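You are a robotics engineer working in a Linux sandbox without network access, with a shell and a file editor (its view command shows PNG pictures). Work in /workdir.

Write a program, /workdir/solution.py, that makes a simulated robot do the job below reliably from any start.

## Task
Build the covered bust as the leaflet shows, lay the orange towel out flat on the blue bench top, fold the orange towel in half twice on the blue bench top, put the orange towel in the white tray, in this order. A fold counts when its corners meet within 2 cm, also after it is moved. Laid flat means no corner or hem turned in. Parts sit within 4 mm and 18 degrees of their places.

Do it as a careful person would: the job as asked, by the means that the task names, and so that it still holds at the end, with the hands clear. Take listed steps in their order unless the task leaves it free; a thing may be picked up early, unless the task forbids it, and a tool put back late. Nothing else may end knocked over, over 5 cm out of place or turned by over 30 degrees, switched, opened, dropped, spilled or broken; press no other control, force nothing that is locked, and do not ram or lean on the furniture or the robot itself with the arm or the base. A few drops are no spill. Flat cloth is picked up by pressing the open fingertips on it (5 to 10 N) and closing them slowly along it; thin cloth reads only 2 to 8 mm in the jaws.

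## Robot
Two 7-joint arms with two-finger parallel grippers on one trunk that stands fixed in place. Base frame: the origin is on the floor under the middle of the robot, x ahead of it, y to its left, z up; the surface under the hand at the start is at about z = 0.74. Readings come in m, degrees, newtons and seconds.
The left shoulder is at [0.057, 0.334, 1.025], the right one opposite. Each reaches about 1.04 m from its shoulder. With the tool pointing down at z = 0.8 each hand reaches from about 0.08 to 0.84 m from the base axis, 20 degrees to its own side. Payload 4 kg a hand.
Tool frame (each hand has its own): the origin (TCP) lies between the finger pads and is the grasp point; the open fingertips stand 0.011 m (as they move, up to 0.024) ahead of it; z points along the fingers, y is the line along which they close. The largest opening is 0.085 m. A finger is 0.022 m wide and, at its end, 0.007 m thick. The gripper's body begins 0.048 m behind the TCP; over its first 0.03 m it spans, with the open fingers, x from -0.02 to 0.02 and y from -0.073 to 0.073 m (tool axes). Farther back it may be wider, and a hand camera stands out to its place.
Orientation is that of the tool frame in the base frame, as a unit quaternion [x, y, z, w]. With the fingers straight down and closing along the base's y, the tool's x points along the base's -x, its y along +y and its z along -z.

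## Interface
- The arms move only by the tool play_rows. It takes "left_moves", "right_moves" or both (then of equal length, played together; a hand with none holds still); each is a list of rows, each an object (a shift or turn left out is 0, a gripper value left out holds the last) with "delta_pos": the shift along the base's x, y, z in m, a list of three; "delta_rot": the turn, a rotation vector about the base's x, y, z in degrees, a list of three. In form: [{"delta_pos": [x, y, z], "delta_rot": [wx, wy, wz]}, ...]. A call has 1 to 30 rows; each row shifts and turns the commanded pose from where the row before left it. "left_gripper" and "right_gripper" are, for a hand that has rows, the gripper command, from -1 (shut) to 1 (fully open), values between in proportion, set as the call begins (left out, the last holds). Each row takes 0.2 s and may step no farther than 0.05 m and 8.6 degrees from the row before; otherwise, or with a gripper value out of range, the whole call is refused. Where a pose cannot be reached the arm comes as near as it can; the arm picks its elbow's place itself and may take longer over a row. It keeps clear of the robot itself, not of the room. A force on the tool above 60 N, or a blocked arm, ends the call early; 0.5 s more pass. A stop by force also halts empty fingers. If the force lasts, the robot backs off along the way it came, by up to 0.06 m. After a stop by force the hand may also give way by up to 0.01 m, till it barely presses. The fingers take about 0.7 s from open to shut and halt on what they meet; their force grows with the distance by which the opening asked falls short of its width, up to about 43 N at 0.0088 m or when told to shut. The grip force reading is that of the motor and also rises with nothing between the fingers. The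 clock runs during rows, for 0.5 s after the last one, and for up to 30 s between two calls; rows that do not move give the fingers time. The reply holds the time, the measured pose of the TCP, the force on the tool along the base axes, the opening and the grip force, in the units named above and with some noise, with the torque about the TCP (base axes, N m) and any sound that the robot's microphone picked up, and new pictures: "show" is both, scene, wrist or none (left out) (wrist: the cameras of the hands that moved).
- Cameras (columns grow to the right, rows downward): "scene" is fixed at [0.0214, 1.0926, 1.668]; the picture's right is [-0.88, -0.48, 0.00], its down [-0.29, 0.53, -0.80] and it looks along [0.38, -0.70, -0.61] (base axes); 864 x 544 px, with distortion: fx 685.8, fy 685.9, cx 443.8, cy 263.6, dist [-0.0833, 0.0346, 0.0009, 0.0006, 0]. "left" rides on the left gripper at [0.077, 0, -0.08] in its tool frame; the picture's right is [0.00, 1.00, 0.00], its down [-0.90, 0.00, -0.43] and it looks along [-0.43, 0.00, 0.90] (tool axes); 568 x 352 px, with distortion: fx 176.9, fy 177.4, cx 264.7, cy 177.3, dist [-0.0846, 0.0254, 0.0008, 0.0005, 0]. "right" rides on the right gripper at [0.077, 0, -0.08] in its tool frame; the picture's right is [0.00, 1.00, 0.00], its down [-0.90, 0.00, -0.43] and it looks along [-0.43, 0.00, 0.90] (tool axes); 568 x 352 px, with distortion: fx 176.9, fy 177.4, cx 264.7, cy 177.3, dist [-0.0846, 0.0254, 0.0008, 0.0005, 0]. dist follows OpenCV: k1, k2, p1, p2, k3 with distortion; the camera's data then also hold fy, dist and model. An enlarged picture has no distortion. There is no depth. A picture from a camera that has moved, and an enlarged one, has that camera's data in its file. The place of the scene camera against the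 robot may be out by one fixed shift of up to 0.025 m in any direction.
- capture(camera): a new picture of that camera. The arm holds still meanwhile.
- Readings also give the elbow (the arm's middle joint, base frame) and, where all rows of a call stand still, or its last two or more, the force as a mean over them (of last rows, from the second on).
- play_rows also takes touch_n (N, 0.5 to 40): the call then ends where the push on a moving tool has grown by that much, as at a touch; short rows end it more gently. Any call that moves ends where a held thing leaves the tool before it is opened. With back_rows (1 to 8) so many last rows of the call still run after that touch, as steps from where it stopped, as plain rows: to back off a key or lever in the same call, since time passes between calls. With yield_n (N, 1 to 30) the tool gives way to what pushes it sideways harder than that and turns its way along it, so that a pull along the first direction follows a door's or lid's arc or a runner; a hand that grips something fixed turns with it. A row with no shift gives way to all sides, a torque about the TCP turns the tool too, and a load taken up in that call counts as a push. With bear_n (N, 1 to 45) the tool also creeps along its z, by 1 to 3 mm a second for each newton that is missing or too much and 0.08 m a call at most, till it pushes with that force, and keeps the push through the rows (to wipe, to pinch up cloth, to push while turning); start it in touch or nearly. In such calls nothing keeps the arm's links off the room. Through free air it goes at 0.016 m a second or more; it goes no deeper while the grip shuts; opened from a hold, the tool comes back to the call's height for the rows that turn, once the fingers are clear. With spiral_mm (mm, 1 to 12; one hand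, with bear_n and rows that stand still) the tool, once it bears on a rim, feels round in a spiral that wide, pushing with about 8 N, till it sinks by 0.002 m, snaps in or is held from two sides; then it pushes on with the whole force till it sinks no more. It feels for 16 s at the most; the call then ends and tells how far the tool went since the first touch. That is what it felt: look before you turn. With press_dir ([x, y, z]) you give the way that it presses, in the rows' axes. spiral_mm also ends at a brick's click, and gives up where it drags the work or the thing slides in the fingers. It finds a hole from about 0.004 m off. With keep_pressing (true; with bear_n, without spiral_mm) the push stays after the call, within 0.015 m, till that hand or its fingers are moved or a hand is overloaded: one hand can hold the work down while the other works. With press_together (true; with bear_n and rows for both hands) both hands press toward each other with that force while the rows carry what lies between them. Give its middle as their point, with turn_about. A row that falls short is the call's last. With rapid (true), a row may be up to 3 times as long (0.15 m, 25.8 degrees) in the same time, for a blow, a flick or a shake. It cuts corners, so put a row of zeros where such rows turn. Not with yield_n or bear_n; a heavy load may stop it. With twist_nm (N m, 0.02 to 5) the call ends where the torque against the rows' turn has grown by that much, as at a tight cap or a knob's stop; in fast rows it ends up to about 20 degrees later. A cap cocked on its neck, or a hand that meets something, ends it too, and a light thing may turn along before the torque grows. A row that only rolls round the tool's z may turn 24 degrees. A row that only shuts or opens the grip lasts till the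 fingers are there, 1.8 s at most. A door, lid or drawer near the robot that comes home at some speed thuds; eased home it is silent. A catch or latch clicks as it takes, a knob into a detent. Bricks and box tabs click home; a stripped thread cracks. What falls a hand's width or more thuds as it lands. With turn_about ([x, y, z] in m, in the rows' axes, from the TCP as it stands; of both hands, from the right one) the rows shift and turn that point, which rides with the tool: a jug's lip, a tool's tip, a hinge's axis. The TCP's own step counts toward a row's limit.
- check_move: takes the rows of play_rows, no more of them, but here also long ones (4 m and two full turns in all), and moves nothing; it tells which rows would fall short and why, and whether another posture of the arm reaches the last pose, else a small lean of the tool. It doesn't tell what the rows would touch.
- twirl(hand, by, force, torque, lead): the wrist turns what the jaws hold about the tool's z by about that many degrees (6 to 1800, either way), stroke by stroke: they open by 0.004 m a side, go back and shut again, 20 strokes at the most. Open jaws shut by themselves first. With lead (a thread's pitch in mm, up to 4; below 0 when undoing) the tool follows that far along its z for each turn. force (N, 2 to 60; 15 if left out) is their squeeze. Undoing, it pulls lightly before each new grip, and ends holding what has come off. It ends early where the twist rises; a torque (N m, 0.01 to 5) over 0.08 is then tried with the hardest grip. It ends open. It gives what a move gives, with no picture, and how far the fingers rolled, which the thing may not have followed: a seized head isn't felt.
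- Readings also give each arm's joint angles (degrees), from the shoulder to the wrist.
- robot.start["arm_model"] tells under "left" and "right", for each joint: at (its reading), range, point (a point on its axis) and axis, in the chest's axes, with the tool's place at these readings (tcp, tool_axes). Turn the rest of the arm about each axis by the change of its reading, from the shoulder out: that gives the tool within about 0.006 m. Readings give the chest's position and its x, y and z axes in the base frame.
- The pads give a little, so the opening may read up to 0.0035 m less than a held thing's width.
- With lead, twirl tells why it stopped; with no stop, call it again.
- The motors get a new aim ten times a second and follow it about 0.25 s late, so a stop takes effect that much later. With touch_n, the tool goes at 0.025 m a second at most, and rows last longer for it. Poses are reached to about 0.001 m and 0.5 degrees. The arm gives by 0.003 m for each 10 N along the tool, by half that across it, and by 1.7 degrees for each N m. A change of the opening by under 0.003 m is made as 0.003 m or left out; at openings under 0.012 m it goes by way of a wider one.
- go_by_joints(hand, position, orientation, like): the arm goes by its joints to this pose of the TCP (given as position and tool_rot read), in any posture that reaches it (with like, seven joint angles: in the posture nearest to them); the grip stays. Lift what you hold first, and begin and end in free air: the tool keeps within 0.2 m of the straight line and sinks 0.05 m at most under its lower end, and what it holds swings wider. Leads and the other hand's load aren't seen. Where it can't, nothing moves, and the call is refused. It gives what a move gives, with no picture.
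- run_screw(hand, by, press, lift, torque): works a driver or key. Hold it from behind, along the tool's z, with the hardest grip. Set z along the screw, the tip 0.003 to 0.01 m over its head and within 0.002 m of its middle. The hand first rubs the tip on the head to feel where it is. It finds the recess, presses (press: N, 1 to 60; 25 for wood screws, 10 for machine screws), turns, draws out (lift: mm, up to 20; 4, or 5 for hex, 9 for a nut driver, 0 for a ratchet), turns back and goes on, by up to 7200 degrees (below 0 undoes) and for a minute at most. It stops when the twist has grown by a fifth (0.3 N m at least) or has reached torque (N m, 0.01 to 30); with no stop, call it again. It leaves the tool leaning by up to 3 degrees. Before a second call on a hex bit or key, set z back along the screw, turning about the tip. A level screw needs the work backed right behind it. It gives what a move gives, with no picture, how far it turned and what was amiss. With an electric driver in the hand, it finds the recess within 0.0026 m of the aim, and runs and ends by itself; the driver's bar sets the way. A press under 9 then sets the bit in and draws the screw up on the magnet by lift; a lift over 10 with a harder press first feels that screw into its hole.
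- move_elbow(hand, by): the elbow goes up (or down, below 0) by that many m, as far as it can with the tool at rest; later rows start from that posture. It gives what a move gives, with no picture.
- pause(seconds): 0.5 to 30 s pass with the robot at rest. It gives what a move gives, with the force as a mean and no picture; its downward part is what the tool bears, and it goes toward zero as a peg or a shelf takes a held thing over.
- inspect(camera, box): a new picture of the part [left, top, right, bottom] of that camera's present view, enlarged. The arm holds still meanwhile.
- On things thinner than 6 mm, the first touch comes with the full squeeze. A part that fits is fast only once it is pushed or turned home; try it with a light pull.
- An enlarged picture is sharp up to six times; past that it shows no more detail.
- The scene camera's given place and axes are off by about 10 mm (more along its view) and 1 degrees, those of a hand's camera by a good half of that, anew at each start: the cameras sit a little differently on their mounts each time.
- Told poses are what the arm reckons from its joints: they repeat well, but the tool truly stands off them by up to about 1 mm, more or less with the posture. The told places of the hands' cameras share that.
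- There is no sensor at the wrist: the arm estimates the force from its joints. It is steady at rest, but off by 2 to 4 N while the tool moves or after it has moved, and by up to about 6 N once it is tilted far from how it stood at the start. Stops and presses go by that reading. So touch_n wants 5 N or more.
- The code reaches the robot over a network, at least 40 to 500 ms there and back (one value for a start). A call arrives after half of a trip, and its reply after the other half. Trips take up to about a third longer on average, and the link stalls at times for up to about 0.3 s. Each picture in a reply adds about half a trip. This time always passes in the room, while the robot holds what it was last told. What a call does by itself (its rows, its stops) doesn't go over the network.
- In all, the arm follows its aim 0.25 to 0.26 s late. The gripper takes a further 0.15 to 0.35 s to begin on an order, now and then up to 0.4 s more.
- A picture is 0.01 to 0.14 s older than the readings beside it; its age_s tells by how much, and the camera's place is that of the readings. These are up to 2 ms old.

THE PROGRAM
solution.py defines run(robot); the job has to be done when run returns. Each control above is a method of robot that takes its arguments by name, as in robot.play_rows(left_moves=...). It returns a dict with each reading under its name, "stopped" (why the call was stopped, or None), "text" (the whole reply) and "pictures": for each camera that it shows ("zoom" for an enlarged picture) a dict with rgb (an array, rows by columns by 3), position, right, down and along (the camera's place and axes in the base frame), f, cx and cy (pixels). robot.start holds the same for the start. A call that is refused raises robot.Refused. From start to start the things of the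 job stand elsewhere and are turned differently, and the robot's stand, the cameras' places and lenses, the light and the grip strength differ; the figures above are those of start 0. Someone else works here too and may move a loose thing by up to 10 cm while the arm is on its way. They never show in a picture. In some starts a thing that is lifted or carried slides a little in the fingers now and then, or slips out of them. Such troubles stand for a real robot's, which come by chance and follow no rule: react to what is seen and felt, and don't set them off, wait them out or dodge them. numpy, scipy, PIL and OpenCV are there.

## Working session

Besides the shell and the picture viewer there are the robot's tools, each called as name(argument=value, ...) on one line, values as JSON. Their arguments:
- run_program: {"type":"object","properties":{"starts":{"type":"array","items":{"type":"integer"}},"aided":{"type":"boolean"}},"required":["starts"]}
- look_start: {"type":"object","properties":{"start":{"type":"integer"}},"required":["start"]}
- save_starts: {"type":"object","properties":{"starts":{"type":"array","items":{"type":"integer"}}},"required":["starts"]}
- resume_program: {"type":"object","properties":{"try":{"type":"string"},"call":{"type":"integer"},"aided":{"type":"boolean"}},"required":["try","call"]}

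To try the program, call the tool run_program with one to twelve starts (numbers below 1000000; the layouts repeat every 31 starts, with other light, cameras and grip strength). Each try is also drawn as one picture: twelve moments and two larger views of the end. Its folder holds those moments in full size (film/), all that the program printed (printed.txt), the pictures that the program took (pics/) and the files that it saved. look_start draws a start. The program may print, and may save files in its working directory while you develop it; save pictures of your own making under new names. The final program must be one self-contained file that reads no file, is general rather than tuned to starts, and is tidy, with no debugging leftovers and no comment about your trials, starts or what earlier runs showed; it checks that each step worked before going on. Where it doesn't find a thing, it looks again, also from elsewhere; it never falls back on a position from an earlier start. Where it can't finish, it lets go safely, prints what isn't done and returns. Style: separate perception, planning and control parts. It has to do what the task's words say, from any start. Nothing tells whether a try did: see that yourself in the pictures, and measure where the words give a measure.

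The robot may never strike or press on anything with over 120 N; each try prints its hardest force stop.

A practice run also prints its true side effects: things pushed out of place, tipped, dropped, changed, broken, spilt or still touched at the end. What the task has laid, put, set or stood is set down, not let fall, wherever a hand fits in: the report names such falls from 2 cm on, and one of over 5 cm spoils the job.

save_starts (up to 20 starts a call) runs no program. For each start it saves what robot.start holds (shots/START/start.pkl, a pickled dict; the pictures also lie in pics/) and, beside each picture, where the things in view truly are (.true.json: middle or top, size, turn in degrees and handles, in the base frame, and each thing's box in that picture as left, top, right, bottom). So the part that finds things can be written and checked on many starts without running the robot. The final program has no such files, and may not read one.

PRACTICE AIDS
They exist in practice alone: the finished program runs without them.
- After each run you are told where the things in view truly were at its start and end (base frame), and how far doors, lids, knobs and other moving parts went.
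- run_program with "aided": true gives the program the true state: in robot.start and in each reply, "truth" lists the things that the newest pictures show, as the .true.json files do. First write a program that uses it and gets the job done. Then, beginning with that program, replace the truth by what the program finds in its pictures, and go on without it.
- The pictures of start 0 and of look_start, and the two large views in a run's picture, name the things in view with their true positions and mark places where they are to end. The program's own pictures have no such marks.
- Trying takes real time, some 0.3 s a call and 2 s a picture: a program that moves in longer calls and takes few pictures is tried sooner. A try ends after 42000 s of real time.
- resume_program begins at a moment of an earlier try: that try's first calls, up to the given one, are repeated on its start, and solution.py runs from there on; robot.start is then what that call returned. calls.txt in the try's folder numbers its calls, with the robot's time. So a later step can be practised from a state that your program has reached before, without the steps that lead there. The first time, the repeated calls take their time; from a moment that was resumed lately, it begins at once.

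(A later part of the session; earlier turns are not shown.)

View /workdir/view/a.png

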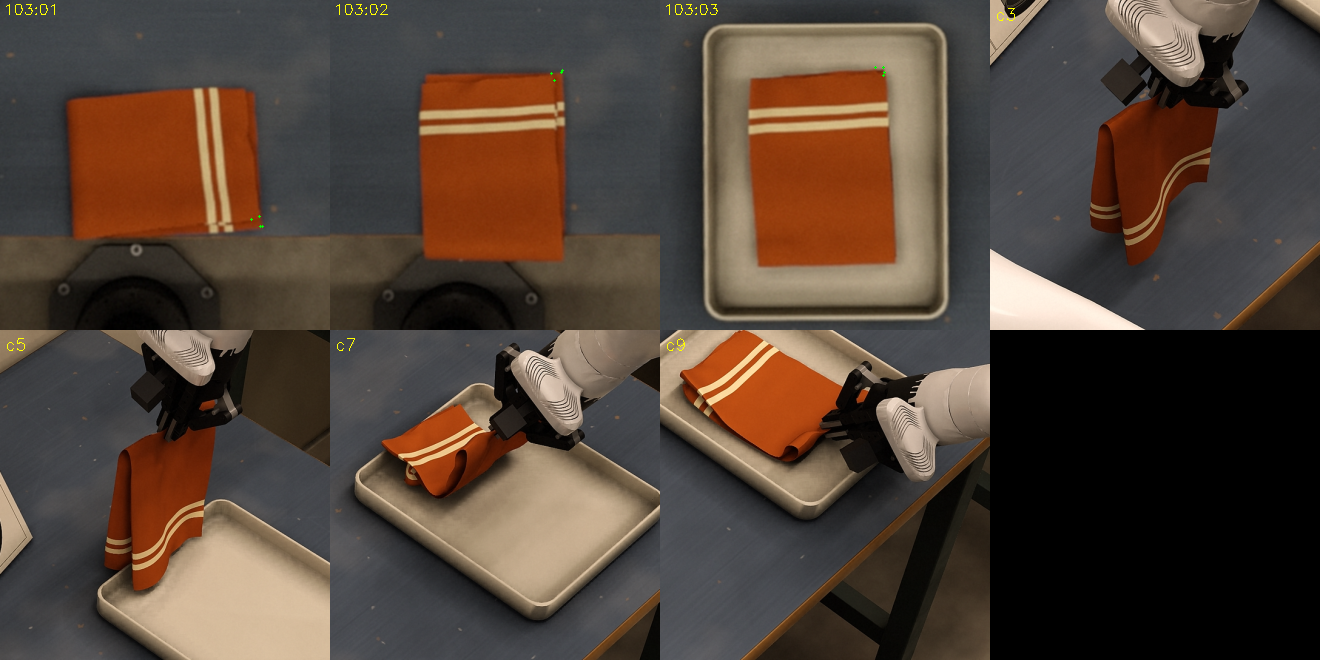

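```bash
cd /workdir && wc -l src/* && cat mk.sh && cat tools/final.py
```

```text
    71 src/00_head.py
   147 src/10_camera.py
   217 src/20_things.py
   114 src/25_bench.py
   184 src/30_cloth.py
   236 src/40_plan.py
   373 src/45_cloth_plan.py
   180 src/50_control.py
    82 src/55_work.py
   248 src/60_bust.py
   322 src/70_towel.py
    26 src/80_run.py
  2200 total
#!/bin/bash
cd /workdir; cat src/*.py > dev/sol.py; cat src/*.py dev/dbg.py > solution.py; for f in "$@"; do cat dev/$f.py >> solution.py; done; python3 -c "import ast;ast.parse(open('solution.py').read())"
"""src -> solution.py with all debug statements stripped"""
import ast,glob
s=''.join(open(f).read() for f in sorted(glob.glob('/workdir/src/*.py')));L=s.split('\n');drop=set()
isdbg=lambda n:isinstance(n,ast.Expr) and isinstance(n.value,ast.Call) and getattr(n.value.func,'id','').startswith('debug')
for n in ast.walk(ast.parse(s)):
    if isdbg(n) or isinstance(n,ast.If) and all(map(isdbg,n.body)) and not n.orelse: drop|=set(range(n.lineno-1,n.end_lineno))
s='\n'.join(l for i,l in enumerate(L) if i not in drop).rstrip()+'\n';ast.parse(s);assert 'debug' not in s and 'TRUTH' not in s
open('/workdir/solution.py','w').write(s);print(len(s.split('\n')),'lines')
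```

```bash
cd /workdir && cat src/70_towel.py src/80_run.py
```

```text
# ======================================================================================
# Job: the towel
# ======================================================================================

STEPS = 60


class Towel:
    """Lays the towel out flat, folds it twice and puts it in the tray."""

    def __init__(self, place):
        self.place, self.arms = place, place.arms
        edge = self.view_from_above(np.array([place.plan.rough_front() + 0.04, 0.05]))
        self.site = find_site(place.plan.front_edge(edge), place.obstacles())
        self.near = np.array([self.site.front + 0.22, self.site.middle])
        self.crease_side = None  # once the towel is folded twice: the way from its middle to the second crease
        self.held_side, self.dragged, self.ironed, self.poor_lays = None, set(), set(), 0
        debug(f'site {self.site[:2]}')

    def fold_and_stow(self):
        """Look, and make the move that the towel is ready for. Where a fold has gone wrong, it is laid out anew."""
        for _ in range(STEPS):
            cloth = self.see()
            if self.crease_side is not None and cloth.lies_quartered(self.crease_side):
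                debug('QUARTERED')
                if self.place.plan.tray_holds(cloth.outline):
                    return
                self.stow(cloth)
            elif not (cloth.lies_flat() and self.fold(cloth)):
                self.spread(cloth)
        raise Trouble("the towel did not come to lie as it should")

    def view_from_above(self, spot, distance=0.45, hand=None):
        """A view straight down on the spot. Unless the hand for it is given, the other one goes out of the way."""
        arms, target, paths = self.arms, at_height(spot, 0), {}
        movers, hand = [hand] if hand else SIDE, hand or ("left" if spot[1] > 0 else "right")
        outward = unit((target - SHOULDER[hand])[:2])
        goals = [viewpoint(target, np.r_[SIDE[hand] * 180, [10, 0] + lean * outward], distance, 10) for lean in range(0, 45, 5)]
        goal = next((goal for goal in goals if reachable(hand, *goal)), goals[-1])
        for mover in movers:
            position, attitude = arms.waypoint(mover)
            paths[mover] = [leaned_to_reach(mover, np.r_[position[:2], max(position[2], 1.0)], attitude),
                            goal if mover == hand else HOME[mover]]
        arms.follow(paths, opening=FULL_OPENING, rest=1)
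        return arms.look(hand, target, 0.48 * distance)

    def see(self):
        """The towel as it lies now."""
        height = 0.002 + 0.005 * (self.crease_side is not None) + 0.004 * self.place.plan.tray_holds(self.near)
        for distance in (0.45, 0.45, 0.55, 0.45):
            view = self.view_from_above(self.near, distance)
            cloth = Cloth(view, self.near, height)
            debug_view(view, cloth)
            if cloth.area > 0.006:
                self.near = (cloth.outline.min(axis=0) + cloth.outline.max(axis=0)) / 2
                if cloth.whole:
                    return cloth
            else:
                self.place.survey(SURVEY[:3])
                if self.place.plan.towel.any():
                    self.near = np.median(self.place.plan.grid.spots(self.place.plan.towel), axis=0)
        if cloth.area <= 0.006:
            raise Trouble("the towel was not found")
        return cloth

    def holding(self, hands):
        return all(0.0008 < self.arms.width(hand) < 0.02 for hand in hands)

    def come_down(self, cloth, holds):
        """Bring the open fingers to the cloth. False, with the hands still clear, if it has been moved meanwhile."""
        arms, paths = self.arms, approaches(holds)
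        hand, (pinch, _) = next(iter(holds.items()))
        for idle in SIDE.keys() - holds.keys():
            arms.go(idle, *HOME[idle])
        if not arms.follow({hand: path[:2] for hand, path in paths.items()}, opening=pinch.opening, rest=1):
            debug('hover short')
            arms.go_home()
            return False
        if not cloth.still_at(arms.look(hand, at_height(pinch.spot, 0), 0.06), pinch.spot):
            debug('towel moved')
            return False
        return arms.follow({hand: path[2:] for hand, path in paths.items()}, step=0.014)

    def take(self, cloth, holds):
        """Pinch the towel. False, with the hands clear again, if they did not catch it."""
        arms, pinches = self.arms, {hand: pinch for hand, (pinch, _) in holds.items()}
        if not self.come_down(cloth, holds):
            return False
        arms.pinch(pinches)
        debug(f'pinched {[(hand, holds[hand][1][1], round(1000 * arms.width(hand), 1)) for hand in holds]}')
        if all(arms.width(hand) > 0.0014 for hand in holds):
            return True
        arms.unpinch(holds, next(iter(pinches.values())).opening)
        return False

    def take_by_faces(self, slant, thickness):
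        """Close the right hand on the overhanging towel. False, with the hand clear again, if it caught too little."""
        arms, path = self.arms, edge_approach(slant)
        if arms.follow({"right": path[:3]}, opening=EDGE_OPENING) and arms.follow({"right": path[3:]}, step=0.012, touch_n=8):
            for height, opening in ((-0.013, 0.043), (-0.006, 0.027), (0, 0.012), (0.002, 0)):
                arms.go("right", *pad_at(slant, height, opening), step=0.008, opening=opening, rest=1 if opening else 3)
            debug(f'by faces {1000 * arms.width("right"):.1f}')
            if arms.width("right") > thickness:
                return True
            arms.go("right", *path[-1], step=0.008, opening=EDGE_OPENING, rest=3)
        if arms.position("right")[2] < BENCH_Z + 0.1:
            arms.follow({"right": path[-2::-1]}, step=0.02)
        return False

    def slip_out(self, slant, height, opening):
        """Open the right hand a little and draw its lower finger out from under the towel."""
        self.arms.go("right", *pad_at(slant, height, opening), step=0.005, opening=opening, rest=2)
        self.arms.follow({"right": [pad_at(backed_off(slant, back), height + rise, opening)
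                                    for back, rise in ((0.025, 0), (0.036, 0.02), (0.04, 0.07))]}, step=0.008)

    def let_go(self, hands, outward=(0, 0), stroke=0.012):
        """Open so that the inner fingers stay, stroke the pinched fold outward as far as there is room, and rise."""
        arms, opening, outward = self.arms, 0.024, np.array(outward)
        starts = {hand: arms.waypoint(hand) for hand in hands}
        stroke = next((length for length in np.arange(stroke, 0, -0.004) if all(
            clearance(shifted(start, length * outward), hand_balls(opening), self.site.columns) > 0.005 for start in starts.values())), 0)
        arms.follow({hand: [shifted(start, min(opening / 2, stroke) * outward)] for hand, start in starts.items()},
                    step=0.008, opening=opening, rest=2)
        arms.follow({hand: [raised(shifted(start, stroke * outward), by) for by in (0, 0.06)] for hand, start in starts.items()},
                    step=0.009)

    def laid_anew(self, near, held_side=None):
        self.near, self.held_side, self.dragged, self.ironed = near, held_side, set(), set()

    def trail(self, hand, middle):
        """Hang the towel from the hand and lay it across the bench. The other hand goes out of the way first."""
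        arms = self.arms
        for idle in SIDE.keys() - {hand}:
            arms.follow({idle: [raised(arms.waypoint(idle), 0.06), HOME[idle]]}, opening=PINCH_OPENING)
        done = arms.follow({hand: trailing_path(hand, arms.waypoint(hand), middle, self.site)}, step=0.022, turn=6)
        debug(f'trailed {hand} {done} {arms.width(hand)}')
        self.laid_anew(arms.position(hand)[:2] - [0, SIDE[hand] * 0.2 * done])
        self.let_go([hand], (0, SIDE[hand]), STROKE)

    def give_up_hold(self):
        """Lay down whatever the hands still hold."""
        holder = max(SIDE, key=lambda hand: self.holding([hand]))
        debug(f'give up {[self.arms.width(hand) for hand in SIDE]}')
        if self.holding([holder]):
            self.trail(holder, self.arms.position(holder)[:2])

    def stretch(self):
        """Draw the hands apart until the cloth between them is taut. Returns the span just short of that."""
        arms, step = self.arms, 0.008
        arms.grip(SIDE, 0, rest=3)
        slack = arms.tension()
        while self.holding(SIDE):
            span = np.linalg.norm(arms.position("left") - arms.position("right"))
            if span > 1.04 * TOWEL_LENGTH or arms.tension() - slack > 5:
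                debug(f'stretched {span:.3f}')
                return span - step
            arms.follow({hand: [shifted(arms.waypoint(hand), [0, side * step / 2])] for hand, side in SIDE.items()}, rest=2)
        return np.inf

    def lay(self, span, inward, short):
        """Lay the sheet that hangs between the hands, with its long side across the bench."""
        arms, site = self.arms, self.site
        paths, outward, held_side = forward_paths(site, span, arms.yaw), (1, 0), 2
        for sideways, way in sideways_paths(site, span, arms.yaw, inward) if short and span < 0.8 * TOWEL_LENGTH else ():
            if arms.can_follow(sideways):
                paths, outward, held_side = sideways, (0, way), 2 + way
                break
        arms.follow(paths, step=0.022, turn=6)
        down = all(arms.position(hand)[2] < BENCH_Z + 0.07 and arms.position(hand)[0] > site.front for hand in SIDE)
        debug(f'laid inward {inward} outward {outward} {down}')
        if down:
            self.let_go(SIDE, outward, STROKE)
            self.laid_anew(np.array([site.front + 0.18, site.middle]), held_side)
        return down

    def lay_by_hem(self, cloth, pinches, short):
        """Take the towel at both ends of a hem and lay it. False if the arms cannot do that."""
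        arms = self.arms
        for holds, paths in islice(two_hand_holds(pinches, self.site), 20):
            if arms.can_follow({hand: path[::3] + paths[hand] for hand, path in approaches(holds).items()}):
                break
        else:
            return False
        if self.take(cloth, holds):
            span = self.stretch() if arms.follow(paths, step=0.025, turn=6) else np.inf
            pinch, (_, attitude) = holds["left"]
            if not (span < TOWEL_LENGTH and self.lay(span, turned(pinch.inward, arms.yaw["left"] - attitude[0]), short)):
                self.give_up_hold()
        return True

    def lay_by_corner(self, cloth):
        """Hang the towel from one hand and lay it, so that its corners come to show."""
        for holds in one_hand_holds(cloth, self.site)[:12]:
            if self.arms.can_follow(approaches(holds)):
                if self.take(cloth, holds):
                    self.trail(*holds, cloth.middle)
                return

    def smooth(self, cloth):
        """Drag the open towel so that a hem or corner that lies under it rolls out. False if no such drag is left."""
        side, drags = smoothing_drag(cloth, self.site, self.held_side, self.dragged) or (None, None)
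        if side is None or len(self.dragged) >= 3:
            return False
        holds = {hand: (Pinch(start[0][:2], opening=0.012), start) for hand, (start, _) in drags.items()}
        if self.come_down(cloth, holds):
            self.arms.drag({hand: [(shift, 0)] for hand, (_, shift) in drags.items()}, 0.012)
            self.dragged.add(side)
            debug(f'dragged from side {side} {[1000 * shift for _, shift in drags.values()]}')
        return True

    def iron(self, cloth):
        """Stroke a corner that is turned up outward, with the other hand holding the towel. False if none is left."""
        arms = self.arms
        for corner in np.argsort(-cloth.corner_gaps):
            plan = corner_stroke(cloth, self.site, corner)
            if cloth.corner_gaps[corner] > 0.006 and corner not in self.ironed and plan is not None:
                holder, hold, stroker, path = plan
                if self.come_down(cloth, {hand: (Pinch(start[0][:2], opening=0), start) for hand, start in ((holder, hold), (stroker, path[1]))}):
                    arms.hold_down(holder)
                    arms.follow({stroker: path[1:]}, step=0.012)
                    arms.shift(holder, 0.05 * UP, step=0.02)
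                    self.ironed.add(corner)
                    debug(f'ironed {corner} {1000 * cloth.corner_gaps}')
                return True
        return False

    def spread(self, cloth):
        """One move toward a flat towel: tidy it if it lies open, else lay it by a hem whose ends show, or by a corner."""
        remedies = (self.iron, self.smooth) if self.dragged else (self.smooth, self.iron)
        if cloth.lies_open() and any(remedy(cloth) for remedy in remedies):
            return
        self.poor_lays = 0 if cloth.lies_open() else self.poor_lays + 1
        pairs = [pair for pair in (long_side_pinches if cloth.lies_open() else hem_pinches)(cloth)
                 if pair[0] > 0.15 and all(on_the_bench(pinch, self.site) for pinch in pair[1])]
        pairs.sort(key=lambda pair: 0.5 * (pair[1][0].spot[0] + pair[1][1].spot[0]) - pair[0])
        debug(f'pairs {[(round(float(odds), 2), np.round(1000 * np.r_[p[0].spot, p[1].spot]).astype(int).tolist(), int(s)) for odds, p, s in pairs[:2]]}')
        if self.poor_lays > 3 or self.crease_side is not None or not any(self.lay_by_hem(cloth, *pair[1:]) for pair in pairs):
            self.lay_by_corner(cloth)
            self.poor_lays = 0
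        self.crease_side = None

    def fold(self, cloth):
        """One try at both folds. False if the towel lies where the hands cannot make them."""
        arms, site = self.arms, folding_site(self.site, self.place.plan.tray)
        holds, paths = first_fold(cloth, site)
        if not workable({hand: path[2:] for hand, path in approaches(holds).items()}, site):
            debug('fold not workable')
            return False
        debug('FOLD 1')
        if not self.take(cloth, holds):
            return True
        if not (arms.follow({hand: path[:3] for hand, path in paths.items()}, step=0.02, turn=6, rest=2)
                and arms.follow({hand: path[3:] for hand, path in paths.items()}, step=0.015)):
            self.give_up_hold()
            return True
        self.let_go(["right"], (1, 0))
        self.laid_anew(np.array([site.front + 0.05, site.middle - 0.02]))
        if not self.fold_over(site):
            arms.go("right", *HOME["right"])
            arms.shift("left", [0.06, 0, 0], step=0.015)
            self.let_go(["left"], (1, 0))
        return True

    def fold_over(self, site):
        """Turn the left half of the halved towel, whose crease the left hand still holds. False if that is not begun."""
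        arms = self.arms
        for _ in range(4):
            view = self.view_from_above(self.near, 0.42, "right")
            strip = Cloth(view, self.near, 0.003)
            debug_view(view, strip)
            if not (self.holding(["left"]) and strip.lies_halved()):
                return False
            start, end, paths = second_fold(strip, arms.waypoint("left"), site)
            excess = site.front - OVERHANG - strip.nearest_x(start.spot[1])
            debug(f'HALVED excess {1000 * excess:.0f} {1000 * strip.tips[:2].ravel()}')
            if abs(excess) > 0.006:
                arms.shift("left", [excess, 0, 0], step=0.01)
            elif self.take_by_faces(start, TWO_LAYERS):
                debug('FOLD 2')
                if not arms.follow(paths, step=0.015, turn=6):
                    arms.follow({hand: path[-1:] for hand, path in paths.items()}, step=0.015, turn=6)
                debug(f'flipped {tw()}')
                self.let_go(["left"], strip.box.axes[0])
                debug(f'left off {tw()}')
                arms.follow({"left": [raised(arms.waypoint("left"), 0.1), (HOME["left"][0], [arms.yaw["left"]])]})
                self.slip_out(end, 0.013, 0.012)
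                self.near, self.crease_side = end.spot + [0.06, 0.07], strip.box.axes[1]
                return True
        return False

    def stow(self, packet):
        """One move toward the tray: slide the folded towel to overhang the bench's edge, or take it from there."""
        arms, site = self.arms, folding_site(self.site, self.place.plan.tray)
        slide = slide_to_edge(packet, self.crease_side, site)
        if slide is not None:
            press, legs = slide
            debug(f'SLIDE {legs}')
            if self.come_down(packet, {"right": (Pinch(press[0][:2], opening=0.075), press)}):
                arms.drag({"right": legs}, 0.075)
                self.near, self.crease_side = arms.position("right")[:2], direction(180)
            return
        self.find_tray()
        start, end, path = stowing(packet, self.place.plan.tray, site)
        debug('STOW')
        if self.take_by_faces(start, FOUR_LAYERS):
            if arms.follow({"right": path}, step=0.015, turn=6):
                self.slip_out(end, 0.02, 0.018)
            else:
                arms.set_down()
            self.near = self.place.plan.tray[:2]
            arms.go_home()

    def find_tray(self):
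        plan = self.place.plan
        if plan.tray is None or not plan.find_tray([self.view_from_above(plan.tray[:2])], 0.03):
            debug('tray not seen')
            self.place.survey()
        if self.place.plan.tray is None:
            raise Trouble("the tray was not found")
        debug(f'tray {self.place.plan.tray * [1000, 1000, 1]} {TRUTH["white tray"]["centre"]}')
        self.site = self.site._replace(columns=self.place.obstacles())

# ======================================================================================
# Job: the whole of it
# ======================================================================================


def run(robot):
    arms = Arms(robot)
    place = Workplace(arms)
    bust = Bust(place)
    to_do = ["build the covered bust", "lay the towel flat, fold it twice and put it in the tray"]
    try:
        place.survey()
        bust.build()
        to_do.pop(0)
        arms.go_home()
        Towel(place).fold_and_stow()
        to_do.pop(0)
        arms.go_home()
        if not bust.covered():
            to_do.append("keep the bust covered")
            raise Trouble("the cover no longer shows on the stand")
        print("The covered bust is built, and the folded towel lies in the tray.")
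    except (Trouble, robot.Refused) as trouble:
        print(f"Not done: {'; '.join(to_do)} ({trouble}).")
        arms.set_down()
    arms.go_home()
```

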